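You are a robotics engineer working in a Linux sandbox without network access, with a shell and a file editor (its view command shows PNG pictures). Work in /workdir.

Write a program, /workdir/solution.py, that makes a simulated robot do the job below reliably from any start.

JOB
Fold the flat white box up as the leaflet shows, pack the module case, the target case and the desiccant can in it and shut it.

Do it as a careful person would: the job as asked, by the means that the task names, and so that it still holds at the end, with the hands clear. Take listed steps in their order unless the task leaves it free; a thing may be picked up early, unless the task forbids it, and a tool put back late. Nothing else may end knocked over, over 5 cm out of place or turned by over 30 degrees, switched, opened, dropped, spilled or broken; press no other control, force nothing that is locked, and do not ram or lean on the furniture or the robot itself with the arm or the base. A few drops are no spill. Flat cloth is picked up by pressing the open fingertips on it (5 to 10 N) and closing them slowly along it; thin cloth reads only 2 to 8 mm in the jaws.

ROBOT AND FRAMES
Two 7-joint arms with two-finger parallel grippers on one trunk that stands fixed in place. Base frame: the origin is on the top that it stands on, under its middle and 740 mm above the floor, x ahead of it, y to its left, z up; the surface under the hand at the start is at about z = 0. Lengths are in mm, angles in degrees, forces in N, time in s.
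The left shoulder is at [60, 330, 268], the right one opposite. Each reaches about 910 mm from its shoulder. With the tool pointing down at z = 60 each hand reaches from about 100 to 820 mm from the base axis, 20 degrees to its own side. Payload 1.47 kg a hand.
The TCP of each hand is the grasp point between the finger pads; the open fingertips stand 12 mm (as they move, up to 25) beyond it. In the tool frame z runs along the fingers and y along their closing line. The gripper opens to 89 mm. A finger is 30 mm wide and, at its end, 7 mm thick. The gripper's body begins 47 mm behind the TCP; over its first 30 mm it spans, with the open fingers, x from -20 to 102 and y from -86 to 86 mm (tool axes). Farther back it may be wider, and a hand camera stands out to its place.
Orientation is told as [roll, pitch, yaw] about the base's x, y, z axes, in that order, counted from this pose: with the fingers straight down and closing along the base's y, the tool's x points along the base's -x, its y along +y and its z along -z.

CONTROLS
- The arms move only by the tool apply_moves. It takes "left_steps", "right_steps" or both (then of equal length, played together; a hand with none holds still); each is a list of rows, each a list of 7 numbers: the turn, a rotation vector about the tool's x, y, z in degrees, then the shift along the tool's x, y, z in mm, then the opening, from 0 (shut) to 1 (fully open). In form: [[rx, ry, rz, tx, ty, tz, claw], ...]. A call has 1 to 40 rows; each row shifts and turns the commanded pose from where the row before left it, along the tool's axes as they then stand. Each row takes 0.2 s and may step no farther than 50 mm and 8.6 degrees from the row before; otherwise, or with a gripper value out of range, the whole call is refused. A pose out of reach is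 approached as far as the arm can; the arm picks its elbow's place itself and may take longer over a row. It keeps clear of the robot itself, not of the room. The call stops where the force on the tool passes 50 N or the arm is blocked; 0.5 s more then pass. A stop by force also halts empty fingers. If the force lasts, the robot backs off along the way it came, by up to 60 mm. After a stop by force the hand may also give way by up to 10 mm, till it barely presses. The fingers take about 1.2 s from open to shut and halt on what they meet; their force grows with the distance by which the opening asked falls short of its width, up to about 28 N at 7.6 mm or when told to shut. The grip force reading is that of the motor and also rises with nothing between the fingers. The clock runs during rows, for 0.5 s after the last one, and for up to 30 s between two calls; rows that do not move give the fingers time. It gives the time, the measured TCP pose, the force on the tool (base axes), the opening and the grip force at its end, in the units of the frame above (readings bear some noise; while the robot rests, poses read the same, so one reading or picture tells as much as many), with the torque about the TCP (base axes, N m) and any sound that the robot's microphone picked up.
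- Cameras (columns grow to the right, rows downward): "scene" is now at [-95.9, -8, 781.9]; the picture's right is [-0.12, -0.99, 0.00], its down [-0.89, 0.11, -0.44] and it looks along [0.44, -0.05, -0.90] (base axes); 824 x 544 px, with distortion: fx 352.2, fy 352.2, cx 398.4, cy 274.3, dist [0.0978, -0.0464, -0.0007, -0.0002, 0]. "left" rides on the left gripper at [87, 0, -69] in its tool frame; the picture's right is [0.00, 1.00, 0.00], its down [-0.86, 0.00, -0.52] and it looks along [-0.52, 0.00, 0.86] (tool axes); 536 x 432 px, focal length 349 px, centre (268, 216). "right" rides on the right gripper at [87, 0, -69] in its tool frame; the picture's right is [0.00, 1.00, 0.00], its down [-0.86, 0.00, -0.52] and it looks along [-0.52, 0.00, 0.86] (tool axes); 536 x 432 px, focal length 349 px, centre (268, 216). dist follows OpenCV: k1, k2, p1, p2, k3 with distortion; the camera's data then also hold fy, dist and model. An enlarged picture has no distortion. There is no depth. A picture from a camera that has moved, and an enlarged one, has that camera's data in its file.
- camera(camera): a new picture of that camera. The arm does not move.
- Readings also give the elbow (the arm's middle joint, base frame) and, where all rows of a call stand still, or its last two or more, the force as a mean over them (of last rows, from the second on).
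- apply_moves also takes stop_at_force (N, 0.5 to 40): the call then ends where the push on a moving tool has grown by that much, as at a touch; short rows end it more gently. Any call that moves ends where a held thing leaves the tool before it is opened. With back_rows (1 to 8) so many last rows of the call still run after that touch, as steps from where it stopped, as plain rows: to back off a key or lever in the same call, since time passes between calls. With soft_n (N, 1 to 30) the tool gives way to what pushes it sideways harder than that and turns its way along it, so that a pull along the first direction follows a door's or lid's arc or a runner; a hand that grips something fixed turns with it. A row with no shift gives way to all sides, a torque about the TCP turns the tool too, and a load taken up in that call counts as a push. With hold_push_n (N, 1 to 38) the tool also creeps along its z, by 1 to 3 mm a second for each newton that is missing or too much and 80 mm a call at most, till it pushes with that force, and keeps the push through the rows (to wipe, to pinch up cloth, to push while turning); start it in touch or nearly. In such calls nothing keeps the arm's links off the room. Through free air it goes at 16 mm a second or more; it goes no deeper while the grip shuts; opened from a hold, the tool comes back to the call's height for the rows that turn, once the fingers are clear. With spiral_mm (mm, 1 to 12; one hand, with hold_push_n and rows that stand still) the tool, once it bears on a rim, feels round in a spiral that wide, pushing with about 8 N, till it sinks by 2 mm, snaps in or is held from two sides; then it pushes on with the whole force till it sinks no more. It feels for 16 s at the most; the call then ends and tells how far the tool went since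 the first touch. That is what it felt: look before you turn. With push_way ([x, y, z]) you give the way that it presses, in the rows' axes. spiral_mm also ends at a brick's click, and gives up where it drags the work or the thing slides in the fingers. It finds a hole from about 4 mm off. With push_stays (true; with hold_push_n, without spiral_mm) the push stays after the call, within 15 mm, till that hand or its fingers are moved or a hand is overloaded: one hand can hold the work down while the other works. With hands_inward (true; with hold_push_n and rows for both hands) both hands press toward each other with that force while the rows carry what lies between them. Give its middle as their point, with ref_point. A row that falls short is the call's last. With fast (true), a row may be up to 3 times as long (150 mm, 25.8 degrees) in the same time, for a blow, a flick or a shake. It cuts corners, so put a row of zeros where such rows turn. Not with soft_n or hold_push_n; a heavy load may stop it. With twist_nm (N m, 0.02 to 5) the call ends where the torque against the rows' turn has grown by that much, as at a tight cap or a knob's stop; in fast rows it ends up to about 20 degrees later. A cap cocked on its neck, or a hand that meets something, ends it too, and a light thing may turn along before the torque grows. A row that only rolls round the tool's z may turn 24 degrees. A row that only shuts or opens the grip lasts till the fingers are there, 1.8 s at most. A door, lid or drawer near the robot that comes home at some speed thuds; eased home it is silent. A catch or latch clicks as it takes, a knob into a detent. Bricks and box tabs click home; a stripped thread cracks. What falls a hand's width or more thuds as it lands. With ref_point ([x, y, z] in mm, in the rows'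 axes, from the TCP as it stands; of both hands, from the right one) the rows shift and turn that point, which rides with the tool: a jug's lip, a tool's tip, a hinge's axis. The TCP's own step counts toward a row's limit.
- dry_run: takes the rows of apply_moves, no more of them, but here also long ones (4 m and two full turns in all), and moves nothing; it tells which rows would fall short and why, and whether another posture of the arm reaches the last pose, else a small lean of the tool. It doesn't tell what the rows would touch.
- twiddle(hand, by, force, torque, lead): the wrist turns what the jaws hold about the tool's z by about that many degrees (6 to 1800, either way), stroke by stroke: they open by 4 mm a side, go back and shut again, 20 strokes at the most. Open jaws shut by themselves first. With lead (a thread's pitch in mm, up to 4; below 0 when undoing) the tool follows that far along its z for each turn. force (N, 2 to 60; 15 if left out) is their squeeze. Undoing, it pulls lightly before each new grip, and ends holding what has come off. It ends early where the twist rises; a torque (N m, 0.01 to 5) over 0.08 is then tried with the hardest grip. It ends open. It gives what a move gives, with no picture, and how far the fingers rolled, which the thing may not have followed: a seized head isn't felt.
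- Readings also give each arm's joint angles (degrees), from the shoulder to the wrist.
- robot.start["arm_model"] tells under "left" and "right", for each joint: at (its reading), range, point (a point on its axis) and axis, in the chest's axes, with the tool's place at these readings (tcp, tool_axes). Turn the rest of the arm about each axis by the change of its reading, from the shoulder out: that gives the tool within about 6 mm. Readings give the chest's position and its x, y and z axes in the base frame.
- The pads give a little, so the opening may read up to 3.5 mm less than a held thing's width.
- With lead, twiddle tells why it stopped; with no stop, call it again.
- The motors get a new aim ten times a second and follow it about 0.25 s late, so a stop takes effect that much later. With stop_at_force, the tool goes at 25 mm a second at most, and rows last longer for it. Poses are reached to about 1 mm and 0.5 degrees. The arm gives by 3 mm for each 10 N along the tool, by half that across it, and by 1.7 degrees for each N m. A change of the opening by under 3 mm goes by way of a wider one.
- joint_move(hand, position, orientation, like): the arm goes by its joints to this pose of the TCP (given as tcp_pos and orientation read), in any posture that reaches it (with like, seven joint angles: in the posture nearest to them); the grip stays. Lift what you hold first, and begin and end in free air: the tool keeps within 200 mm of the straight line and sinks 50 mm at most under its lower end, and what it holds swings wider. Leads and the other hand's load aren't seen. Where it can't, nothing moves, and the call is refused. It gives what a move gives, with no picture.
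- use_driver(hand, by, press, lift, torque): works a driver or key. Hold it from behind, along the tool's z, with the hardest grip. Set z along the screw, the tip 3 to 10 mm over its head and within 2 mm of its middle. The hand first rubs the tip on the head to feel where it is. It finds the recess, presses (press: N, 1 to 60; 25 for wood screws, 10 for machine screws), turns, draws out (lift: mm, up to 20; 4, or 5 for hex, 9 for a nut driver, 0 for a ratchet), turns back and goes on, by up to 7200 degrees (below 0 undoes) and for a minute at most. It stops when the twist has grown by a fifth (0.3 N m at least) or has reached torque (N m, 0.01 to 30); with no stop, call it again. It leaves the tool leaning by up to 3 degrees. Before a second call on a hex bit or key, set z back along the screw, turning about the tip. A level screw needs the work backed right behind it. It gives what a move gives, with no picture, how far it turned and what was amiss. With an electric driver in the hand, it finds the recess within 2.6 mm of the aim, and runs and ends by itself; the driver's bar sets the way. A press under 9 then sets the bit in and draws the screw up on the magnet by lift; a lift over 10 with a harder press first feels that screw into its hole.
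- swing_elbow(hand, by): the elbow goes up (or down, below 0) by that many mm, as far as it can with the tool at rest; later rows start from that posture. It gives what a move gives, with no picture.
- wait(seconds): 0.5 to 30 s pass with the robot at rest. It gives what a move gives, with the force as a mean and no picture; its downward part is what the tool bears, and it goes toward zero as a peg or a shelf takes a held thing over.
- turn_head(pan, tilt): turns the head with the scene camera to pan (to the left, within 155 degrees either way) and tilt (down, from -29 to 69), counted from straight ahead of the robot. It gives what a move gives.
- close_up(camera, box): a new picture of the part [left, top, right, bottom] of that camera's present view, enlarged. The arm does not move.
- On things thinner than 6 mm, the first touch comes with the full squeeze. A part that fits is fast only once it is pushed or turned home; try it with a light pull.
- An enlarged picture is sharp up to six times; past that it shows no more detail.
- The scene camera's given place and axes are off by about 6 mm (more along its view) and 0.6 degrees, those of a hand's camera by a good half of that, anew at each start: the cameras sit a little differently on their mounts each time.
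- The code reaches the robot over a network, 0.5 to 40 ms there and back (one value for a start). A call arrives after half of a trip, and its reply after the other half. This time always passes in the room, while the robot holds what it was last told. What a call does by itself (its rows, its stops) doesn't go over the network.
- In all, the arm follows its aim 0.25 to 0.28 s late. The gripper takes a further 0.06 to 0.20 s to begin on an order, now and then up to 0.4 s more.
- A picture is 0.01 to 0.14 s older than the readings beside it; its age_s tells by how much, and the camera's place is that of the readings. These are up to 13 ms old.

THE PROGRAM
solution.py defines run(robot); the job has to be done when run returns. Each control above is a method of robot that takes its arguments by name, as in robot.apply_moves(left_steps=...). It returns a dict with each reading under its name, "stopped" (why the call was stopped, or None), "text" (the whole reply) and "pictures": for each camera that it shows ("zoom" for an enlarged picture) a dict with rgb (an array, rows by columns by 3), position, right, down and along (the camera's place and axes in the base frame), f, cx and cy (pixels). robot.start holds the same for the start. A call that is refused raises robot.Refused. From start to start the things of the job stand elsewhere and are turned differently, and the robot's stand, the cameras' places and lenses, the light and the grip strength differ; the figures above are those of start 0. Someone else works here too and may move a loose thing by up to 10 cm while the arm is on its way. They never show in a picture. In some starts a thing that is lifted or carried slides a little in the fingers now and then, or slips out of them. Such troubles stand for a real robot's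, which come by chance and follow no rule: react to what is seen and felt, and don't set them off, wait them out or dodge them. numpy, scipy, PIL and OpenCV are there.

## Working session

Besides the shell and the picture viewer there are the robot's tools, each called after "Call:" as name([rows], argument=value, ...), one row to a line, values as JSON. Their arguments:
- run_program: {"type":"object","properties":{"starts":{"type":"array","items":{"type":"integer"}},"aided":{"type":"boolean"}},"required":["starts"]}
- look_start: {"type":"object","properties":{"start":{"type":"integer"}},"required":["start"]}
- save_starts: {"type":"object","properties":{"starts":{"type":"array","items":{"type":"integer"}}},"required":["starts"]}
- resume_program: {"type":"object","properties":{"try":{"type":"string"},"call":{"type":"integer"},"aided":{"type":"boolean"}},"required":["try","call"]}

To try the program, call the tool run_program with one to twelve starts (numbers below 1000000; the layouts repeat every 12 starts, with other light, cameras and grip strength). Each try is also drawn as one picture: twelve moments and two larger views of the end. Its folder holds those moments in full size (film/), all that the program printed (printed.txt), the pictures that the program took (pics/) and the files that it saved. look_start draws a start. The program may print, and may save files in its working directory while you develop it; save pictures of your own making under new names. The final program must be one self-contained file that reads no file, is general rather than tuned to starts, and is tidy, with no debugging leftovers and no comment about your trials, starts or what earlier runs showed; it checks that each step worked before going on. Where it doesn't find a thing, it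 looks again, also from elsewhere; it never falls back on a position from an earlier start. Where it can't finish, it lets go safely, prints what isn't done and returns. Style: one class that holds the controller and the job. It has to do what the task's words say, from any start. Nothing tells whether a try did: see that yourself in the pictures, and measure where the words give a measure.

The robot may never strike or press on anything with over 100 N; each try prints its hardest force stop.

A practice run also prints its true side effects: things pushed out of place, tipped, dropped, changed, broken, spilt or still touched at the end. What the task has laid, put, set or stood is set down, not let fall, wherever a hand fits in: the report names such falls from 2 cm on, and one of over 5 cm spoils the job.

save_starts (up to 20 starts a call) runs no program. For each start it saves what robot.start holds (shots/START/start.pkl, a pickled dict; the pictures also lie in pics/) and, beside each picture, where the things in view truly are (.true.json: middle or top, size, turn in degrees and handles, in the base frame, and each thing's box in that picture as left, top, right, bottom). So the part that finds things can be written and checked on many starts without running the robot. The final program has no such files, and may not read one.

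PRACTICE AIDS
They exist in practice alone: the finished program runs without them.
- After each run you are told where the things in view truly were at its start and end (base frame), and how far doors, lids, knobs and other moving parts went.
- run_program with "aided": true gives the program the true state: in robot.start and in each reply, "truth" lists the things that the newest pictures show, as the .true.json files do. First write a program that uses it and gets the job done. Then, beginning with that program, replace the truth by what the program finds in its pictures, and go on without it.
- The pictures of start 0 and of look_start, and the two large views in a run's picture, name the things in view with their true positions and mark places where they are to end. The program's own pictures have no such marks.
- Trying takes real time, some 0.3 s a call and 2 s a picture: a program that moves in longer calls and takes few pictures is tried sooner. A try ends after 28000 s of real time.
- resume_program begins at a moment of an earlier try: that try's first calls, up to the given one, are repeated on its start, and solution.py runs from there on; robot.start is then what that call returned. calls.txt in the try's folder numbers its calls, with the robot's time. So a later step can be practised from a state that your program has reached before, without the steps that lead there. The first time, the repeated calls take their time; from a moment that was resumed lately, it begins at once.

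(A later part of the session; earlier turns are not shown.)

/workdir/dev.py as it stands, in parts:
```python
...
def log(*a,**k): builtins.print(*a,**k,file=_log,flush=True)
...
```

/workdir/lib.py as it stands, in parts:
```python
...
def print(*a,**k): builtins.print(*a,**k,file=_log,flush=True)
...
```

Call:
run_program(starts=[24,25,26,27,29,31,34,35], aided=true)

```text
start 24: the program ran to its end; ended at 577 s after 381 calls; force stops 0; side effects: none; picture: runs/054_start24/film.png
truly, at the start (base frame, mm): flat white box middle [139.0, 170.0, 2.0], turned -176.0 degrees; module case middle [517.0, -288.0, 10.0], turned -38.0 degrees; flat white box inside top [140.0, 168.0, 3.0], turned -176.0 degrees; target case middle [329.0, -383.0, 11.0], turned -169.0 degrees; desiccant can middle [308.0, -312.0, 14.0], turned -43.0 degrees; leaflet middle [448.0, 248.0, 133.0], turned -84.0 degrees; hex key middle [499.0, -152.0, 1.0], turned -78.0 degrees; flat white box left back ear middle [252.0, 77.0, 2.0], turned to 0.0 degrees (shut 90.0, open 0.0); hex key middle [259.0, -212.0, 2.0], turned -104.0 degrees; flat white box left side middle [245.0, 177.0, 2.0], turned to 0.0 degrees (shut 90.0, open 0.0); flat white box left lid wing middle [249.0, -23.0, 2.0], turned to 0.0 degrees (shut 90.0, open 0.0); flat white box left front ear middle [238.0, 279.0, 2.0], turned to 0.0 degrees (shut 90.0, open 0.0); flat white box back wall middle [146.0, 69.0, 2.0], turned to -0.0 degrees (shut 90.0, open 0.0); flat white box lid middle [153.0, -27.0, 2.0], turned to 0.0 degrees (shut 90.0, open 0.0); flat white box lid flap middle [159.0, -118.0, 2.0], turned to 0.0 degrees (shut 90.0, open 0.0); flat white box front wall middle [133.0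, 271.0, 2.0], turned to -0.0 degrees (shut 90.0, open 0.0)
truly, at the end (base frame, mm): flat white box middle [234.0, 12.0, 2.0], turned -1.0 degrees; module case middle [517.0, -288.0, 10.0], turned -38.0 degrees; flat white box inside top [234.0, 14.0, 3.0], turned -1.0 degrees; target case middle [329.0, -383.0, 11.0], turned -169.0 degrees; desiccant can middle [308.0, -312.0, 14.0], turned -43.0 degrees; leaflet middle [448.0, 248.0, 133.0], turned -84.0 degrees; hex key middle [259.0, -211.0, 2.0], turned -104.0 degrees; flat white box lid flap middle [238.0, 301.0, 2.0], turned to 0.0 degrees (shut 90.0, open 0.0); flat white box right lid wing middle [333.0, 211.0, 2.0], turned to 0.1 degrees (shut 90.0, open 0.0); flat white box right front ear middle [300.0, -69.0, 26.0], turned to 84.6 degrees (shut 90.0, open 0.0); flat white box inner wall middle [231.0, -134.0, 2.0], turned to -0.0 degrees (shut 90.0, open 0.0); flat white box wall top middle [232.0, -112.0, 2.0], turned to -0.0 degrees (shut 90.0, open 0.0); flat white box lid middle [237.0, 210.0, 2.0], turned to -0.1 degrees (shut 90.0, open 0.0); flat white box front wall middle [232.0, -89.0, 2.0], turned to 0.0 degrees (shut 90.0, open 0.0); hex key middle [499.0, -152.0, 1.0], turned -78.0 degrees; flat white box left front ear middle [165.0, -66.0, 26.0], turned to 86.5 degrees (shut 90.0, open 0.0)
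truly, parts that move: flat white box left back ear turns from 90 (shut) to 0 (open) degrees: 0 at the start, -2.9 to 156.6 on the way, 91.2 at the end; flat white box left side turns from 90 (shut) to 0 (open) degrees: 0 at the start, 0 to 135.7 on the way, 77.4 at the end; flat white box left lid wing turns from 90 (shut) to 0 (open) degrees: 0 at the start, 0 to 0.1 on the way, 0.1 at the end; flat white box left front ear turns from 90 (shut) to 0 (open) degrees: 0 at the start, -2.9 to 148.6 on the way, 86.5 at the end; flat white box back wall turns from 90 (shut) to 0 (open) degrees: -0 at the start, -2.6 to 0.3 on the way, 0.1 at the end; flat white box lid turns from 90 (shut) to 0 (open) degrees: 0 at the start, -1.6 to 0.1 on the way, -0.1 at the end; flat white box lid flap turns from 90 (shut) to 0 (open) degrees: 0 at the start, 0 to 0 on the way, 0 at the end; flat white box front wall turns from 90 (shut) to 0 (open) degrees: -0 at the start, -0 to 0.9 on the way, 0 at the end
Stopped because the finger did not get down beside the panel. Not done: raising the front wall, locking the front wall, raising the lid, folding the wings and the flap, packing, shutting the box.

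start 25: the program ran to its end; ended at 786 s after 532 calls; force stops 1, the hardest at 50 N; side effects: none; picture: runs/054_start25/film.png
truly, at the start (base frame, mm): flat white box middle [175.0, -138.0, 2.0], turned 37.0 degrees; module case middle [255.0, -563.0, 10.0], turned 169.0 degrees; flat white box inside top [174.0, -137.0, 3.0], turned 37.0 degrees; target case middle [280.0, -410.0, 11.0], turned -169.0 degrees; desiccant can middle [579.0, -316.0, 14.0], turned 58.0 degrees; leaflet middle [503.0, -39.0, 133.0], turned -87.0 degrees; flat white box right front ear middle [321.0, -156.0, 2.0], turned to 0.0 degrees (shut 90.0, open 0.0); flat white box right side middle [260.0, -74.0, 2.0], turned to 0.0 degrees (shut 90.0, open 0.0); test socket middle [100.0, -979.0, 6.0], turned -95.0 degrees; flat white box right back ear middle [199.0, 6.0, 2.0], turned to 0.0 degrees (shut 90.0, open 0.0); test socket middle [182.0, -979.0, 6.0], turned -84.0 degrees; flat white box front wall middle [236.0, -219.0, 2.0], turned to -0.0 degrees (shut 90.0, open 0.0); flat white box wall top middle [250.0, -237.0, 2.0], turned to 0.0 degrees (shut 90.0, open 0.0); flat white box inner wall middle [263.0, -255.0, 2.0], turned to 0.0 degrees (shut 90.0, open 0.0); hex key middle [499.0, -352.0, 1.0], turned -78.0 degrees
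truly, at the end (base frame, mm): flat white box middle [254.0, -67.0, 2.0], turned 0.0 degrees; module case middle [255.0, -563.0, 10.0], turned 169.0 degrees; flat white box inside top [254.0, -66.0, 3.0], turned 0.0 degrees; target case middle [280.0, -410.0, 11.0], turned -169.0 degrees; desiccant can middle [579.0, -316.0, 14.0], turned 58.0 degrees; flat white box lid flap middle [253.0, 202.0, 89.0], turned to 0.4 degrees (shut 90.0, open 0.0); flat white box wall top middle [255.0, -146.0, 41.0], turned to 82.5 degrees (shut 90.0, open 0.0); flat white box right front ear middle [317.0, -145.0, 22.0], turned to 89.5 degrees (shut 90.0, open 0.0); flat white box front wall middle [255.0, -149.0, 21.0], turned to 89.3 degrees (shut 90.0, open 0.0); flat white box inner wall middle [255.0, -142.0, 22.0], turned to 96.4 degrees (shut 90.0, open 0.0); flat white box right side middle [341.0, -67.0, 21.0], turned to 88.5 degrees (shut 90.0, open 0.0); hex key middle [352.0, -381.0, 2.0], turned -115.0 degrees; flat white box right lid wing middle [350.0, 123.0, 50.0], turned to 0.5 degrees (shut 90.0, open 0.0); flat white box lid middle [253.0, 120.0, 49.0], turned to 3.9 degrees (shut 90.0, open 0.0); flat white box left side middle [167.0, -68.0, 21.0], turned to 88.6 degrees (shut 90.0, open 0.0); leaflet middle [504.0, -38.0, 133.0], turned -87.0 degrees
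truly, parts that move: flat white box right front ear turns from 90 (shut) to 0 (open) degrees: 0 at the start, -3.9 to 141.9 on the way, 89.5 at the end; flat white box right side turns from 90 (shut) to 0 (open) degrees: 0 at the start, 0 to 136.2 on the way, 88.5 at the end; flat white box right back ear turns from 90 (shut) to 0 (open) degrees: 0 at the start, -3.9 to 133.1 on the way, 78 at the end; flat white box front wall turns from 90 (shut) to 0 (open) degrees: -0 at the start, -0.1 to 93.7 on the way, 89.3 at the end; flat white box wall top turns from 90 (shut) to 0 (open) degrees: 0 at the start, 0 to 123.4 on the way, 82.5 at the end; flat white box inner wall turns from 90 (shut) to 0 (open) degrees: 0 at the start, -0.5 to 108.3 on the way, 96.4 at the end; flat white box left front ear turns from 90 (shut) to 0 (open) degrees: 0 at the start, -1.4 to 145.8 on the way, 89.5 at the end; flat white box back wall turns from 90 (shut) to 0 (open) degrees: -0 at the start, -2 to 55.1 on the way, 21.7 at the end
Stopped because the box was not found. Not done: folding the wings and the flap, packing, shutting the box.

start 26: the program ran to its end; ended at 1025 s after 626 calls; force stops 1, the hardest at 52 N; side effects: none; picture: runs/054_start26/film.png
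truly, at the start (base frame, mm): flat white box middle [176.0, 149.0, 2.0], turned -161.0 degrees; module case middle [510.0, -83.0, 10.0], turned 142.0 degrees; flat white box inside top [177.0, 148.0, 3.0], turned -161.0 degrees; target case middle [387.0, -248.0, 11.0], turned 95.0 degrees; desiccant can middle [256.0, -283.0, 14.0], turned 160.0 degrees; leaflet middle [491.0, 256.0, 133.0], turned -95.0 degrees; flat white box left back ear middle [309.0, 89.0, 2.0], turned to 0.0 degrees (shut 90.0, open 0.0); flat white box left side middle [276.0, 184.0, 2.0], turned to 0.0 degrees (shut 90.0, open 0.0); flat white box left lid wing middle [333.0, -8.0, 2.0], turned to 0.0 degrees (shut 90.0, open 0.0); hex key middle [291.0, -230.0, 2.0], turned -135.0 degrees; hex key middle [499.0, -152.0, 1.0], turned -78.0 degrees; flat white box left front ear middle [243.0, 281.0, 2.0], turned to 0.0 degrees (shut 90.0, open 0.0); flat white box lid flap middle [271.0, -124.0, 2.0], turned to 0.0 degrees (shut 90.0, open 0.0); flat white box back wall middle [209.0, 54.0, 2.0], turned to -0.0 degrees (shut 90.0, open 0.0); flat white box lid middle [241.0, -37.0, 2.0], turned to 0.0 degrees (shut 90.0, open 0.0); flat white box front wall middle [143.0, 245.0, 2.0], turned to -0.0 degrees (shut 90.0, open 0.0)
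truly, at the end (base frame, mm): flat white box middle [256.0, -69.0, 2.0], turned 0.0 degrees; module case middle [510.0, -83.0, 10.0], turned 142.0 degrees; flat white box inside top [256.0, -67.0, 3.0], turned 0.0 degrees; target case middle [387.0, -248.0, 11.0], turned 95.0 degrees; desiccant can middle [256.0, -283.0, 14.0], turned 160.0 degrees; flat white box wall top middle [256.0, -147.0, 41.0], turned to 85.4 degrees (shut 90.0, open 0.0); flat white box lid flap middle [256.0, 177.0, 128.0], turned to -0.1 degrees (shut 90.0, open 0.0); hex key middle [291.0, -230.0, 2.0], turned -135.0 degrees; flat white box front wall middle [256.0, -151.0, 21.0], turned to 89.2 degrees (shut 90.0, open 0.0); flat white box inner wall middle [256.0, -143.0, 22.0], turned to 93.5 degrees (shut 90.0, open 0.0); leaflet middle [491.0, 256.0, 133.0], turned -95.0 degrees; flat white box right side middle [343.0, -69.0, 21.0], turned to 88.5 degrees (shut 90.0, open 0.0); flat white box right lid wing middle [335.0, 98.0, 85.0], turned to 101.9 degrees (shut 90.0, open 0.0); hex key middle [499.0, -152.0, 1.0], turned -78.0 degrees; flat white box lid middle [256.0, 104.0, 72.0], turned to -0.7 degrees (shut 90.0, open 0.0); flat white box left side middle [169.0, -69.0, 21.0], turned to 88.5 degrees (shut 90.0, open 0.0)
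truly, parts that move: flat white box left back ear turns from 90 (shut) to 0 (open) degrees: 0 at the start, -5.4 to 163.8 on the way, 94.5 at the end; flat white box left side turns from 90 (shut) to 0 (open) degrees: 0 at the start, 0 to 136.9 on the way, 88.5 at the end; flat white box left lid wing turns from 90 (shut) to 0 (open) degrees: 0 at the start, -1.8 to 98.8 on the way, 55.9 at the end; flat white box left front ear turns from 90 (shut) to 0 (open) degrees: 0 at the start, -5.4 to 147.6 on the way, 89.5 at the end; flat white box lid flap turns from 90 (shut) to 0 (open) degrees: 0 at the start, -2.9 to 1 on the way, -0.1 at the end; flat white box back wall turns from 90 (shut) to 0 (open) degrees: -0 at the start, -2.4 to 90.6 on the way, 38.2 at the end; flat white box lid turns from 90 (shut) to 0 (open) degrees: 0 at the start, -3.5 to 9.8 on the way, -0.7 at the end; flat white box front wall turns from 90 (shut) to 0 (open) degrees: -0 at the start, -0.1 to 93.8 on the way, 89.2 at the end
Stopped because the box was not found. Not done: folding the wings and the flap, packing, shutting the box.

start 27: the program ran to its end; ended at 714 s after 467 calls; force stops 0; side effects: none; picture: runs/054_start27/film.png
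truly, at the start (base frame, mm): flat white box middle [214.0, -83.0, 2.0], turned 35.0 degrees; module case middle [507.0, -382.0, 12.0], turned -86.0 degrees; flat white box inside top [213.0, -81.0, 3.0], turned 35.0 degrees; target case middle [227.0, -336.0, 13.0], turned -117.0 degrees; desiccant can middle [185.0, -421.0, 14.0], turned -39.0 degrees; leaflet middle [498.0, 105.0, 133.0], turned -82.0 degrees; flat white box right front ear middle [360.0, -106.0, 2.0], turned to 0.0 degrees (shut 90.0, open 0.0); test socket middle [182.0, -879.0, 6.0], turned -84.0 degrees; flat white box right side middle [301.0, -22.0, 2.0], turned to 0.0 degrees (shut 90.0, open 0.0); test socket middle [100.0, -879.0, 6.0], turned -95.0 degrees; flat white box front wall middle [272.0, -166.0, 2.0], turned to -0.0 degrees (shut 90.0, open 0.0); flat white box wall top middle [285.0, -185.0, 2.0], turned to 0.0 degrees (shut 90.0, open 0.0); flat white box inner wall middle [298.0, -203.0, 2.0], turned to 0.0 degrees (shut 90.0, open 0.0); test socket middle [182.0, -945.0, 6.0], turned -93.0 degrees; flat white box right back ear middle [243.0, 60.0, 2.0], turned to 0.0 degrees (shut 90.0, open 0.0); test socket middle [100.0, -945.0, 6.0], turned -86.0 degrees
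truly, at the end (base frame, mm): flat white box middle [256.0, -67.0, 2.0], turned 0.0 degrees; flat white box inside top [256.0, -66.0, 3.0], turned 0.0 degrees; target case middle [227.0, -336.0, 13.0], turned -117.0 degrees; flat white box wall top middle [256.0, -146.0, 41.0], turned to 83.9 degrees (shut 90.0, open 0.0); flat white box lid flap middle [255.0, 205.0, 82.0], turned to 0.0 degrees (shut 90.0, open 0.0); flat white box front wall middle [256.0, -149.0, 21.0], turned to 89.3 degrees (shut 90.0, open 0.0); flat white box inner wall middle [256.0, -142.0, 22.0], turned to 95.0 degrees (shut 90.0, open 0.0); hex key middle [259.0, -312.0, 2.0], turned -104.0 degrees; flat white box right side middle [343.0, -67.0, 21.0], turned to 88.6 degrees (shut 90.0, open 0.0); flat white box right lid wing middle [352.0, 123.0, 48.0], turned to 0.0 degrees (shut 90.0, open 0.0); flat white box lid middle [255.0, 121.0, 47.0], turned to -0.6 degrees (shut 90.0, open 0.0); flat white box left side middle [169.0, -68.0, 21.0], turned to 88.6 degrees (shut 90.0, open 0.0); flat white box right back ear middle [320.0, 14.0, 21.0], turned to 83.3 degrees (shut 90.0, open 0.0); flat white box left lid wing middle [158.0, 123.0, 48.0], turned to 0.1 degrees (shut 90.0, open 0.0); leaflet middle [498.0, 105.0, 133.0], turned -82.0 degrees; flat white box left back ear middle [190.0, 13.0, 21.0], turned to 83.1 degrees (shut 90.0, open 0.0)
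truly, parts that move: flat white box right front ear turns from 90 (shut) to 0 (open) degrees: 0 at the start, -5.6 to 144.9 on the way, 89.5 at the end; flat white box right side turns from 90 (shut) to 0 (open) degrees: 0 at the start, 0 to 136.9 on the way, 88.6 at the end; flat white box front wall turns from 90 (shut) to 0 (open) degrees: -0 at the start, -0.1 to 93.7 on the way, 89.3 at the end; flat white box wall top turns from 90 (shut) to 0 (open) degrees: 0 at the start, 0 to 128.4 on the way, 83.9 at the end; flat white box inner wall turns from 90 (shut) to 0 (open) degrees: 0 at the start, -1.3 to 108.3 on the way, 95 at the end; flat white box right back ear turns from 90 (shut) to 0 (open) degrees: 0 at the start, -5.5 to 144 on the way, 83.3 at the end; flat white box right lid wing turns from 90 (shut) to 0 (open) degrees: 0 at the start, 0 to 0 on the way, 0 at the end; flat white box left front ear turns from 90 (shut) to 0 (open) degrees: 0 at the start, -1.9 to 146.6 on the way, 89.5 at the end
Stopped because the box was not found. Not done: folding the wings and the flap, packing, shutting the box.

start 29: the program ran to its end; ended at 722 s after 481 calls; force stops 0; side effects: none; picture: runs/054_start29/film.png
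truly, at the start (base frame, mm): flat white box middle [151.0, 62.0, 2.0], turned 4.0 degrees; module case middle [413.0, -608.0, 10.0], turned -53.0 degrees; flat white box inside top [151.0, 63.0, 3.0], turned 4.0 degrees; target case middle [366.0, -454.0, 11.0], turned -54.0 degrees; leaflet middle [507.0, 48.0, 133.0], turned -96.0 degrees; flat white box right front ear middle [264.0, -33.0, 2.0], turned to 0.0 degrees (shut 90.0, open 0.0); flat white box right side middle [257.0, 69.0, 2.0], turned to 0.0 degrees (shut 90.0, open 0.0); hex key middle [259.0, -412.0, 2.0], turned -104.0 degrees; flat white box right back ear middle [249.0, 169.0, 2.0], turned to 0.0 degrees (shut 90.0, open 0.0); flat white box front wall middle [158.0, -40.0, 2.0], turned to -0.0 degrees (shut 90.0, open 0.0); flat white box wall top middle [160.0, -62.0, 2.0], turned to 0.0 degrees (shut 90.0, open 0.0); flat white box inner wall middle [162.0, -85.0, 2.0], turned to 0.0 degrees (shut 90.0, open 0.0); hex key middle [499.0, -352.0, 1.0], turned -78.0 degrees
truly, at the end (base frame, mm): flat white box middle [255.0, -70.0, 2.0], turned 0.0 degrees; module case middle [413.0, -608.0, 10.0], turned -53.0 degrees; flat white box inside top [254.0, -68.0, 3.0], turned 0.0 degrees; target case middle [366.0, -454.0, 11.0], turned -54.0 degrees; flat white box wall top middle [255.0, -149.0, 41.0], turned to 84.0 degrees (shut 90.0, open 0.0); flat white box right front ear middle [318.0, -148.0, 22.0], turned to 89.5 degrees (shut 90.0, open 0.0); flat white box lid flap middle [253.0, 203.0, 81.0], turned to 0.0 degrees (shut 90.0, open 0.0); flat white box front wall middle [255.0, -152.0, 21.0], turned to 89.3 degrees (shut 90.0, open 0.0); flat white box inner wall middle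 [255.0, -145.0, 22.0], turned to 94.9 degrees (shut 90.0, open 0.0); flat white box right side middle [341.0, -70.0, 21.0], turned to 88.6 degrees (shut 90.0, open 0.0); flat white box right lid wing middle [350.0, 121.0, 47.0], turned to 0.1 degrees (shut 90.0, open 0.0); flat white box lid middle [254.0, 118.0, 46.0], turned to -0.7 degrees (shut 90.0, open 0.0); flat white box left side middle [168.0, -71.0, 21.0], turned to 88.6 degrees (shut 90.0, open 0.0); flat white box right back ear middle [319.0, 12.0, 21.0], turned to 80.6 degrees (shut 90.0, open 0.0); hex key middle [499.0, -352.0, 1.0], turned -78.0 degrees; flat white box left lid wing middle [157.0, 120.0, 47.0], turned to 0.2 degrees (shut 90.0, open 0.0)
truly, parts that move: flat white box right front ear turns from 90 (shut) to 0 (open) degrees: 0 at the start, -2.4 to 137.9 on the way, 89.5 at the end; flat white box right side turns from 90 (shut) to 0 (open) degrees: 0 at the start, 0 to 135.4 on the way, 88.6 at the end; flat white box right back ear turns from 90 (shut) to 0 (open) degrees: 0 at the start, -2.3 to 139.4 on the way, 80.6 at the end; flat white box front wall turns from 90 (shut) to 0 (open) degrees: -0 at the start, -0.1 to 94.3 on the way, 89.3 at the end; flat white box wall top turns from 90 (shut) to 0 (open) degrees: 0 at the start, 0 to 125.1 on the way, 84 at the end; flat white box inner wall turns from 90 (shut) to 0 (open) degrees: 0 at the start, 0 to 108.3 on the way, 94.9 at the end; flat white box right lid wing turns from 90 (shut) to 0 (open) degrees: 0 at the start, 0 to 0.1 on the way, 0.1 at the end; flat white box lid flap turns from 90 (shut) to 0 (open) degrees: 0 at the start, 0 to 0 on the way, 0 at the end
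Stopped because the box was not found. Not done: folding the wings and the flap, packing, shutting the box.

start 31: the program ran to its end; ended at 1042 s after 683 calls; force stops 3, the hardest at 56 N; side effects: none; picture: runs/054_start31/film.png
truly, at the start (base frame, mm): flat white box middle [215.0, 29.0, 2.0], turned 167.0 degrees; module case middle [398.0, -433.0, 10.0], turned 74.0 degrees; flat white box inside top [214.0, 27.0, 3.0], turned 167.0 degrees; target case middle [289.0, -375.0, 11.0], turned -14.0 degrees; desiccant can middle [332.0, -224.0, 14.0], turned -134.0 degrees; leaflet middle [504.0, -22.0, 133.0], turned -93.0 degrees; flat white box left side middle [318.0, 6.0, 2.0], turned to 0.0 degrees (shut 90.0, open 0.0); flat white box left back ear middle [296.0, -92.0, 2.0], turned to 0.0 degrees (shut 90.0, open 0.0); hex key middle [259.0, -412.0, 2.0], turned -104.0 degrees; hex key middle [499.0, -352.0, 1.0], turned -78.0 degrees; flat white box left front ear middle [340.0, 106.0, 2.0], turned to 0.0 degrees (shut 90.0, open 0.0); flat white box left lid wing middle [266.0, -187.0, 2.0], turned to 0.0 degrees (shut 90.0, open 0.0); flat white box back wall middle [193.0, -70.0, 2.0], turned to -0.0 degrees (shut 90.0, open 0.0); flat white box front wall middle [237.0, 128.0, 2.0], turned to -0.0 degrees (shut 90.0, open 0.0); flat white box lid middle [172.0, -164.0, 2.0], turned to 0.0 degrees (shut 90.0, open 0.0); flat white box wall top middle [242.0, 150.0, 2.0], turned to 0.0 degrees (shut 90.0, open 0.0)
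truly, at the end (base frame, mm): flat white box middle [257.0, -68.0, 2.0], turned 0.0 degrees; module case middle [398.0, -433.0, 10.0], turned 74.0 degrees; flat white box inside top [257.0, -66.0, 3.0], turned 0.0 degrees; target case middle [289.0, -375.0, 11.0], turned -14.0 degrees; desiccant can middle [332.0, -224.0, 14.0], turned -134.0 degrees; flat white box wall top middle [257.0, -146.0, 41.0], turned to 82.9 degrees (shut 90.0, open 0.0); flat white box lid flap middle [256.0, 205.0, 83.0], turned to 0.0 degrees (shut 90.0, open 0.0); flat white box front wall middle [257.0, -149.0, 21.0], turned to 89.3 degrees (shut 90.0, open 0.0); flat white box inner wall middle [257.0, -142.0, 22.0], turned to 96.0 degrees (shut 90.0, open 0.0); flat white box right side middle [344.0, -67.0, 21.0], turned to 88.6 degrees (shut 90.0, open 0.0); flat white box right lid wing middle [353.0, 123.0, 48.0], turned to 0.4 degrees (shut 90.0, open 0.0); flat white box lid middle [256.0, 120.0, 47.0], turned to -0.7 degrees (shut 90.0, open 0.0); flat white box left side middle [170.0, -68.0, 21.0], turned to 88.6 degrees (shut 90.0, open 0.0); hex key middle [259.0, -412.0, 2.0], turned -104.0 degrees; flat white box right back ear middle [321.0, 14.0, 21.0], turned to 82.6 degrees (shut 90.0, open 0.0); leaflet middle [504.0, -22.0, 133.0], turned -93.0 degrees
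truly, parts that move: flat white box left side turns from 90 (shut) to 0 (open) degrees: 0 at the start, -0.1 to 136.2 on the way, 88.6 at the end; flat white box left back ear turns from 90 (shut) to 0 (open) degrees: 0 at the start, -4 to 165.3 on the way, 95.9 at the end; flat white box left front ear turns from 90 (shut) to 0 (open) degrees: 0 at the start, -4.1 to 142.7 on the way, 89.5 at the end; flat white box left lid wing turns from 90 (shut) to 0 (open) degrees: 0 at the start, 0 to 0.2 on the way, 0.2 at the end; flat white box back wall turns from 90 (shut) to 0 (open) degrees: -0 at the start, -1.4 to 58.3 on the way, 23.6 at the end; flat white box front wall turns from 90 (shut) to 0 (open) degrees: -0 at the start, -0.1 to 93.3 on the way, 89.3 at the end; flat white box lid turns from 90 (shut) to 0 (open) degrees: 0 at the start, -0.7 to 0.1 on the way, -0.7 at the end; flat white box wall top turns from 90 (shut) to 0 (open) degrees: 0 at the start, 0 to 124.1 on the way, 82.9 at the end
Stopped because the box was not found. Not done: folding the wings and the flap, packing, shutting the box.

start 34: the program ran to its end; ended at 171 s after 140 calls; force stops 0; side effects: none; picture: runs/054_start34/film.png
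truly, at the start (base frame, mm): flat white box middle [214.0, 250.0, 2.0], turned 180.0 degrees; module case middle [420.0, -355.0, 10.0], turned -120.0 degrees; flat white box inside top [214.0, 249.0, 3.0], turned 180.0 degrees; desiccant can middle [362.0, 78.0, 14.0], turned 161.0 degrees; leaflet middle [505.0, 130.0, 133.0], turned -93.0 degrees; flat white box left side middle [320.0, 250.0, 2.0], turned to 0.0 degrees (shut 90.0, open 0.0); flat white box left back ear middle [319.0, 149.0, 2.0], turned to 0.0 degrees (shut 90.0, open 0.0); flat white box left front ear middle [321.0, 352.0, 2.0], turned to 0.0 degrees (shut 90.0, open 0.0); hex key middle [499.0, -152.0, 1.0], turned -78.0 degrees; flat white box left lid wing middle [309.0, 50.0, 2.0], turned to 0.0 degrees (shut 90.0, open 0.0); flat white box back wall middle [213.0, 149.0, 2.0], turned to -0.0 degrees (shut 90.0, open 0.0); flat white box lid flap middle [212.0, -38.0, 2.0], turned to 0.0 degrees (shut 90.0, open 0.0); flat white box front wall middle [215.0, 352.0, 2.0], turned to -0.0 degrees (shut 90.0, open 0.0); flat white box lid middle [213.0, 53.0, 2.0], turned to 0.0 degrees (shut 90.0, open 0.0); flat white box wall top middle [215.0, 375.0, 2.0], turned to 0.0 degrees (shut 90.0, open 0.0); flat white box inner wall middle [215.0, 397.0, 2.0], turned to 0.0 degrees (shut 90.0, open 0.0)
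truly, at the end (base frame, mm): flat white box middle [214.0, 250.0, 2.0], turned 180.0 degrees; module case middle [420.0, -355.0, 10.0], turned -120.0 degrees; flat white box inside top [214.0, 249.0, 3.0], turned 180.0 degrees; target case middle [187.0, -192.0, 11.0], turned 80.0 degrees; desiccant can middle [362.0, 78.0, 14.0], turned 161.0 degrees; flat white box left front ear middle [321.0, 352.0, 2.0], turned to 0.0 degrees (shut 90.0, open 0.0); hex key middle [259.0, -212.0, 2.0], turned -104.0 degrees; flat white box left side middle [320.0, 250.0, 2.0], turned to 0.0 degrees (shut 90.0, open 0.0); flat white box front wall middle [215.0, 352.0, 2.0], turned to -0.0 degrees (shut 90.0, open 0.0); flat white box wall top middle [215.0, 375.0, 2.0], turned to 0.0 degrees (shut 90.0, open 0.0); flat white box inner wall middle [215.0, 397.0, 2.0], turned to 0.0 degrees (shut 90.0, open 0.0); hex key middle [499.0, -152.0, 1.0], turned -78.0 degrees; flat white box left back ear middle [319.0, 149.0, 2.0], turned to 0.0 degrees (shut 90.0, open 0.0); flat white box back wall middle [213.0, 149.0, 2.0], turned to -0.0 degrees (shut 90.0, open 0.0); flat white box lid flap middle [212.0, -38.0, 2.0], turned to 0.0 degrees (shut 90.0, open 0.0); leaflet middle [505.0, 130.0, 133.0], turned -93.0 degrees
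truly, parts that move: flat white box left side turns from 90 (shut) to 0 (open) degrees: 0 at the start, 0 to 0 on the way, 0 at the end; flat white box left back ear turns from 90 (shut) to 0 (open) degrees: 0 at the start, 0 to 0 on the way, 0 at the end; flat white box left front ear turns from 90 (shut) to 0 (open) degrees: 0 at the start, 0 to 0 on the way, 0 at the end; flat white box left lid wing turns from 90 (shut) to 0 (open) degrees: 0 at the start, 0 to 0 on the way, 0 at the end; flat white box back wall turns from 90 (shut) to 0 (open) degrees: -0 at the start, -0 to -0 on the way, -0 at the end; flat white box lid flap turns from 90 (shut) to 0 (open) degrees: 0 at the start, 0 to 0 on the way, 0 at the end; flat white box front wall turns from 90 (shut) to 0 (open) degrees: -0 at the start, -0 to -0 on the way, -0 at the end; flat white box lid turns from 90 (shut) to 0 (open) degrees: 0 at the start, 0 to 0 on the way, 0 at the end
Stopped because the right hand was held up: the arm fell short. Not done: finding the box and the things to pack, folding the sides up, folding the ears in, raising the front wall, locking the front wall, raising the lid, folding the wings and the flap, packing, shutting the box.

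start 35: the program ran to its end; ended at 701 s after 455 calls; force stops 0; side effects: none; picture: runs/054_start35/film.png
truly, at the start (base frame, mm): flat white box middle [194.0, 20.0, 2.0], turned 36.0 degrees; module case middle [460.0, -548.0, 10.0], turned 174.0 degrees; flat white box inside top [193.0, 21.0, 3.0], turned 36.0 degrees; target case middle [154.0, -498.0, 11.0], turned 147.0 degrees; desiccant can middle [473.0, -304.0, 15.0], turned 104.0 degrees; leaflet middle [495.0, -36.0, 133.0], turned -83.0 degrees; flat white box right front ear middle [340.0, 0.0, 2.0], turned to 0.0 degrees (shut 90.0, open 0.0); flat white box inner wall middle [282.0, -98.0, 2.0], turned to 0.0 degrees (shut 90.0, open 0.0); flat white box wall top middle [268.0, -80.0, 2.0], turned to 0.0 degrees (shut 90.0, open 0.0); flat white box front wall middle [255.0, -62.0, 2.0], turned to -0.0 degrees (shut 90.0, open 0.0); flat white box right side middle [280.0, 83.0, 2.0], turned to 0.0 degrees (shut 90.0, open 0.0); hex key middle [259.0, -412.0, 2.0], turned -104.0 degrees; hex key middle [499.0, -352.0, 1.0], turned -78.0 degrees; flat white box left front ear middle [170.0, -125.0, 2.0], turned to 0.0 degrees (shut 90.0, open 0.0); flat white box right back ear middle [220.0, 164.0, 2.0], turned to 0.0 degrees (shut 90.0, open 0.0); flat white box left side middle [109.0, -43.0, 2.0], turned to 0.0 degrees (shut 90.0, open 0.0)
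truly, at the end (base frame, mm): flat white box middle [252.0, -77.0, 2.0], turned 0.0 degrees; module case middle [460.0, -548.0, 10.0], turned 174.0 degrees; flat white box inside top [252.0, -76.0, 3.0], turned 0.0 degrees; flat white box wall top middle [252.0, -156.0, 41.0], turned to 83.6 degrees (shut 90.0, open 0.0); flat white box lid flap middle [252.0, 196.0, 81.0], turned to 0.0 degrees (shut 90.0, open 0.0); flat white box front wall middle [252.0, -159.0, 21.0], turned to 89.2 degrees (shut 90.0, open 0.0); flat white box inner wall middle [252.0, -152.0, 22.0], turned to 95.3 degrees (shut 90.0, open 0.0); flat white box right side middle [339.0, -77.0, 21.0], turned to 88.6 degrees (shut 90.0, open 0.0); flat white box right lid wing middle [348.0, 113.0, 47.0], turned to 0.1 degrees (shut 90.0, open 0.0); flat white box lid middle [252.0, 111.0, 46.0], turned to -0.8 degrees (shut 90.0, open 0.0); flat white box left side middle [165.0, -77.0, 21.0], turned to 88.6 degrees (shut 90.0, open 0.0); leaflet middle [495.0, -36.0, 133.0], turned -83.0 degrees; flat white box right back ear middle [317.0, 4.0, 21.0], turned to 82.9 degrees (shut 90.0, open 0.0); flat white box left lid wing middle [155.0, 113.0, 47.0], turned to 0.1 degrees (shut 90.0, open 0.0); flat white box back wall middle [252.0, 22.0, 9.0], turned to 23.1 degrees (shut 90.0, open 0.0); flat white box left back ear middle [187.0, 3.0, 21.0], turned to 83.3 degrees (shut 90.0, open 0.0)
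truly, parts that move: flat white box right front ear turns from 90 (shut) to 0 (open) degrees: 0 at the start, -7.2 to 142.9 on the way, 89.5 at the end; flat white box inner wall turns from 90 (shut) to 0 (open) degrees: 0 at the start, -1.4 to 108.3 on the way, 95.3 at the end; flat white box wall top turns from 90 (shut) to 0 (open) degrees: 0 at the start, 0 to 126.4 on the way, 83.6 at the end; flat white box front wall turns from 90 (shut) to 0 (open) degrees: -0 at the start, -0.1 to 94.1 on the way, 89.2 at the end; flat white box right side turns from 90 (shut) to 0 (open) degrees: 0 at the start, 0 to 137.7 on the way, 88.6 at the end; flat white box left front ear turns from 90 (shut) to 0 (open) degrees: 0 at the start, -0.3 to 149.1 on the way, 89.5 at the end; flat white box right back ear turns from 90 (shut) to 0 (open) degrees: 0 at the start, -7.2 to 143.2 on the way, 82.9 at the end; flat white box left side turns from 90 (shut) to 0 (open) degrees: 0 at the start, 0 to 133.2 on the way, 88.6 at the end
Stopped because the box was not found. Not done: folding the wings and the flap, packing, shutting the box.
```

```bash
cd /workdir && cat > lg.sh <<'E'
#!/bin/bash
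# lg.sh run start [from-pattern] [width]
grep -v swing runs/$1_start$2/log.txt | sed -n "/${3:-.}/,\$p" | sed 's/  */ /g; s/the force on the tool passed its limit/LIMIT/; s/\[ /[/g; s/ [A-Z]*?//g; s/ [LR][SFB]=[-0-9]*//g; s/out of reach, approached as far as the arm can/OOR/' | cut -c1-${4:-150}
E
for k in 24 25 26 27 29 31 34 35; do echo == $k; ./lg.sh 054 $k . 200 | grep -E "TROUBLE|ELBOW|REFUSED|SHORT|stopped|OOR" | grep -v "box was not found" | head -5; done; grep -h "by " runs/054_start27/log.txt | head -7 | cut -c1-170
```

```text
== 24
 <10> right hand OOR: row 1
 <19> right hand OOR: row 1
 <23> right hand OOR: row 1
 <25> right hand OOR: row 1
 <29> right hand OOR: row 1
== 25
 <10> right hand OOR: row 1
 <19> right hand OOR: row 1
 <23> right hand OOR: row 1
 <25> right hand OOR: row 1
 <29> right hand OOR: row 1
== 26
 <10> right hand OOR: row 1
 <19> right hand OOR: row 1
 <23> right hand OOR: row 1
 <25> right hand OOR: row 1
 <29> right hand OOR: row 1
== 27
 <10> right hand OOR: row 1
 <19> right hand OOR: row 1
 <23> right hand OOR: row 1
 <25> right hand OOR: row 1
 <29> right hand OOR: row 1
== 29
 <10> right hand OOR: row 1
 <19> right hand OOR: row 1
 <23> right hand OOR: row 1
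 <25> right hand OOR: row 1
 <29> right hand OOR: row 1
== 31
 <10> right hand OOR: row 1
 <19> right hand OOR: row 1
 <23> right hand OOR: row 1
 <25> right hand OOR: row 1
 <29> right hand OOR: row 1
== 34
 <10> right hand OOR: row 1
 <19> right hand OOR: row 1
 <23> right hand OOR: row 1
 <25> right hand OOR: row 1
 <29> right hand OOR: row 1
== 35
 <10> right hand OOR: row 1
 <19> right hand OOR: row 1
 <23> right hand OOR: row 1
 <25> right hand OOR: row 1
 <29> right hand OOR: row 1
  <10> swing right 55 [ 479.2 -160.4  340.9] [-2.0, -23.1, 23.8, 126.4, 1.5, 54.1, 20.8] by 24 from J3 23.9 0.8s [-0.1 -0.4 -0.1]
  <19> swing right 66 [ 371.5 -111.8  339.9] [7.6, -27.1, 23.6, 123.7, 7.2, 74.7, 28.1] by 28 from J3 27.5 0.9s [-0.1 -0.5 -0.4]
  <23> swing right 46 [369.8 -11.2 341.1] [8.1, -14.3, 35.8, 111.9, 2.9, 73.8, 43.0] by 23 from J3 35.9 0.8s [ 0.1 -0.7 -0.2]
  <25> swing right 38 [368.8 149.  339.2] [29.6, 18.4, 38.2, 80.3, -18.8, 82.0, 67.9] by 27 from J3 46.2 1.0s [-0.2 -0.5  0.2]
  <29> swing right 23 [338.  121.3 309.9] [21.6, 7.7, 41.3, 97.6, -9.6, 72.2, 44.4] by 21 from J3 41.3 0.8s [-0.2  0.2  0.1]
  <31> swing right 19 [283.9  73.5 260.4] [19.4, -6.4, 40.1, 117.6, 4.1, 64.5, 2.4] by 21 from J3 40.1 0.9s [-0.1  0.4  0.4]
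  <33> swing right 50 [230.7  25.7 210.2] [26.4, -16.5, 35.4, 133.8, 11.2, 59.9, -35.0] by 24 from J3 35.4 0.8s [0.1 0.4 0.2]
```

```bash
cd /workdir && sed -i 's/^grep -v swing /grep -vE "swing|can: row [0-9]*$" /' lg.sh; for k in 24 25 26 27 29 31 34 35; do echo == $k; ./lg.sh 054 $k . 190 | grep -E "TROUBLE|ELBOW|REFUSED|SHORT|stopped|OOR" | grep -v "box was not found" | head -6; done; grep -h "by " runs/054_start26/log.txt | python3 -c "
import sys,re
for l in sys.stdin:
    q=eval(re.findall(r'\[[^\]]*,[^\]]*\]',l)[0]); m=re.search(r'<(\d+)> swing (.).*by (\S+) from J3 (\S+) (\S+)',l); print(f'{m[1]}{m[2]} J2={q[1]:.0f} {float(m[4]):.0f}>{q[2]:.0f} by{m[3]}',end='; ')"
```

```text
== 24
[301 476s] TROUBLE the finger did not get down beside the panel l at[20.7 26. 3.2] F[-1.7 2.7 26.5] w0.0 r at[20.9 -165.1 2.7] F[0.1 0.2 -0.1] w0.0 | [234, 13, 1] -1.0 0
[337 520s] TROUBLE the finger did not get down beside the panel l at[20.4 23.8 2.7] F[-0.7 1.1 26. ] w0.0 r at[20.5 -165.1 2.8] F[-1. -0.4 3. ] w0.1 | [234, 13, 1] -1.0 0
[373 564s] TROUBLE the finger did not get down beside the panel l at[21.9 25.4 2.8] F[-2. 1.8 27. ] w0.0 r at[20.4 -166. 3. ] F[-0.4 0.3 0.5] w0.2 | [234, 12, 1] -1.0 0
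== 25
 <228> stopped in row 20 (left hand): LIMIT at 50 N 
[228 331s] TROUBLE the left hand was held up: stopped in row 20 (left hand): the force on the tool passed its l at[-67.9 109.5 14.8] F[-0.5 0.1 0.4] w0.1 r at[11.3 -25.3 5.5] F[0.4 0.4 0.7] 
 <380> stopped in row 28 (right hand): the held thing left the tool; the commanded pose is now the measured one
 <384> stopped in row 1 (left hand): the held thing left the tool; the commanded pose is now the measured one
== 26
[262 405s] TROUBLE the box has shifted l at[50.6 95. 178.6] F[-0.3 0.1 0.4] w88.8 r at[39.8 -14.3 3.2] F[-4.2 -5.1 15.7] w0.2 | [221, -14, 2] 14.0 0
 <409> stopped in row 1 (left hand): the held thing left the tool; the commanded pose is now the measured one
 <505> stopped in row 6 (left hand): the held thing left the tool; the commanded pose is now the measured one
 <520> stopped (right hand): LIMIT at 52 N 
[535 910s] TROUBLE the doubled wing is not between the fingers l at[-73.9 82.1 161.3] F[-1.7 0.2 0.1] w0.0 r at[1.6 -35. 3.8] F[0.9 1.4 2.7] w0.1 | FW=89 WT=84 IW=95 BW=71 LID=7 LW=86 [275, 
== 27
== 29
== 31
 <79> stopped in row 11 (left hand): LIMIT at 56 N 
 <87> stopped in row 4 (left hand): LIMIT at 50 N 
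[112 153s] TROUBLE a panel would not come up l at[63.1 3.8 2.5] F[0.7 -4.2 20.6] w0.2 r at[-140. -0.6 31.4] F[-0.6 0.7 0.2] w0.1 | [208, 29, 2] 168.0 0
 <154> stopped in row 4 (left hand): LIMIT at 50 N 
[180 261s] TROUBLE a panel would not come up l at[66.1 0.1 2.5] F[1.7 -1.7 21.6] w0.0 r at[-139.6 -0.6 30.3] F[-0.6 0.4 -0.1] w0.0 | [204, 29, 2] 168.0 0
[383 593s] TROUBLE the box has shifted l at[49.5 94. 177.4] F[-0.2 1.1 -0.2] w88.5 r at[11.9 -27.4 3.2] F[-3.5 -5.8 16.2] w0.1 | [228, -9, 2] 6.0 0
== 34
 <36> right hand OOR: row 2 (row 2: the arm would meet the other arm; short by 2.0 mm and 5.0 degrees)
 <36> SHORT [('right', array([-6.8, -0.6, 0.2]), [46.2, 22.0, 31.2, 94.7, -12.6, 66.9, -7.8])]
[36 42s] TROUBLE the right hand was held up: the arm fell short l at[-136.7 -120.2 315.5] F[0.2 0.2 -0.1] w0.0 r at[-21.1 41.6 197.9] F[0.9 0.1 0. ] w88.7 | [214, 250, 2] 180.0 0
 <38> right hand OOR: row 1 (row 1: the arm would meet the other arm; short by 10.0 mm and 0.0 degrees)
 <38> SHORT [('right', array([0.3, 0. , -43.9]), [46.2, 22.0, 31.3, 94.5, -12.5, 67.0, -7.8])]
 <83> right hand OOR: row 2 (row 2: the arm would meet the other arm; short by 2.0 mm and 6.0 degrees)
== 35
10r J2=-23 23>23 by24; 19r J2=-27 28>20 by29; 23r J2=-14 32>32 by22; 25r J2=19 42>38 by25; 29r J2=14 42>42 by23; 31r J2=12 47>47 by23; 33r J2=14 52>52 by25; 37r J2=13 49>49 by24; 39r J2=10 44>44 by22; 41r J2=9 40>40 by21; 45r J2=-18 33>33 by24; 49r J2=-18 39>35 by27; 51r J2=-16 44>33 by28; 55r J2=-27 23>23 by25; 64r J2=8 21>21 by20; 76l J2=-34 47>31 by31; 78l J2=-19 57>43 by16; 106r J2=-4 27>27 by20; 110r J2=-0 27>27 by20; 112r J2=9 28>28 by21; 114r J2=26 28>26 by25; 238l J2=-29 54>34 by32; 267l J2=-44 -5>-5 by3; 274r J2=-7 21>21 by20; 278r J2=-11 20>20 by21; 343r J2=-20 38>30 by27; 349r J2=-15 23>23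 by22; 581r J2=-34 -26>-16 by33; 598r J2=-9 29>28 by21; 600r J2=18 34>34 by23; 604r J2=-3 32>32 by20; 606r J2=-25 21>21 by24; 613r J2=-25 21>21 by24; 
```

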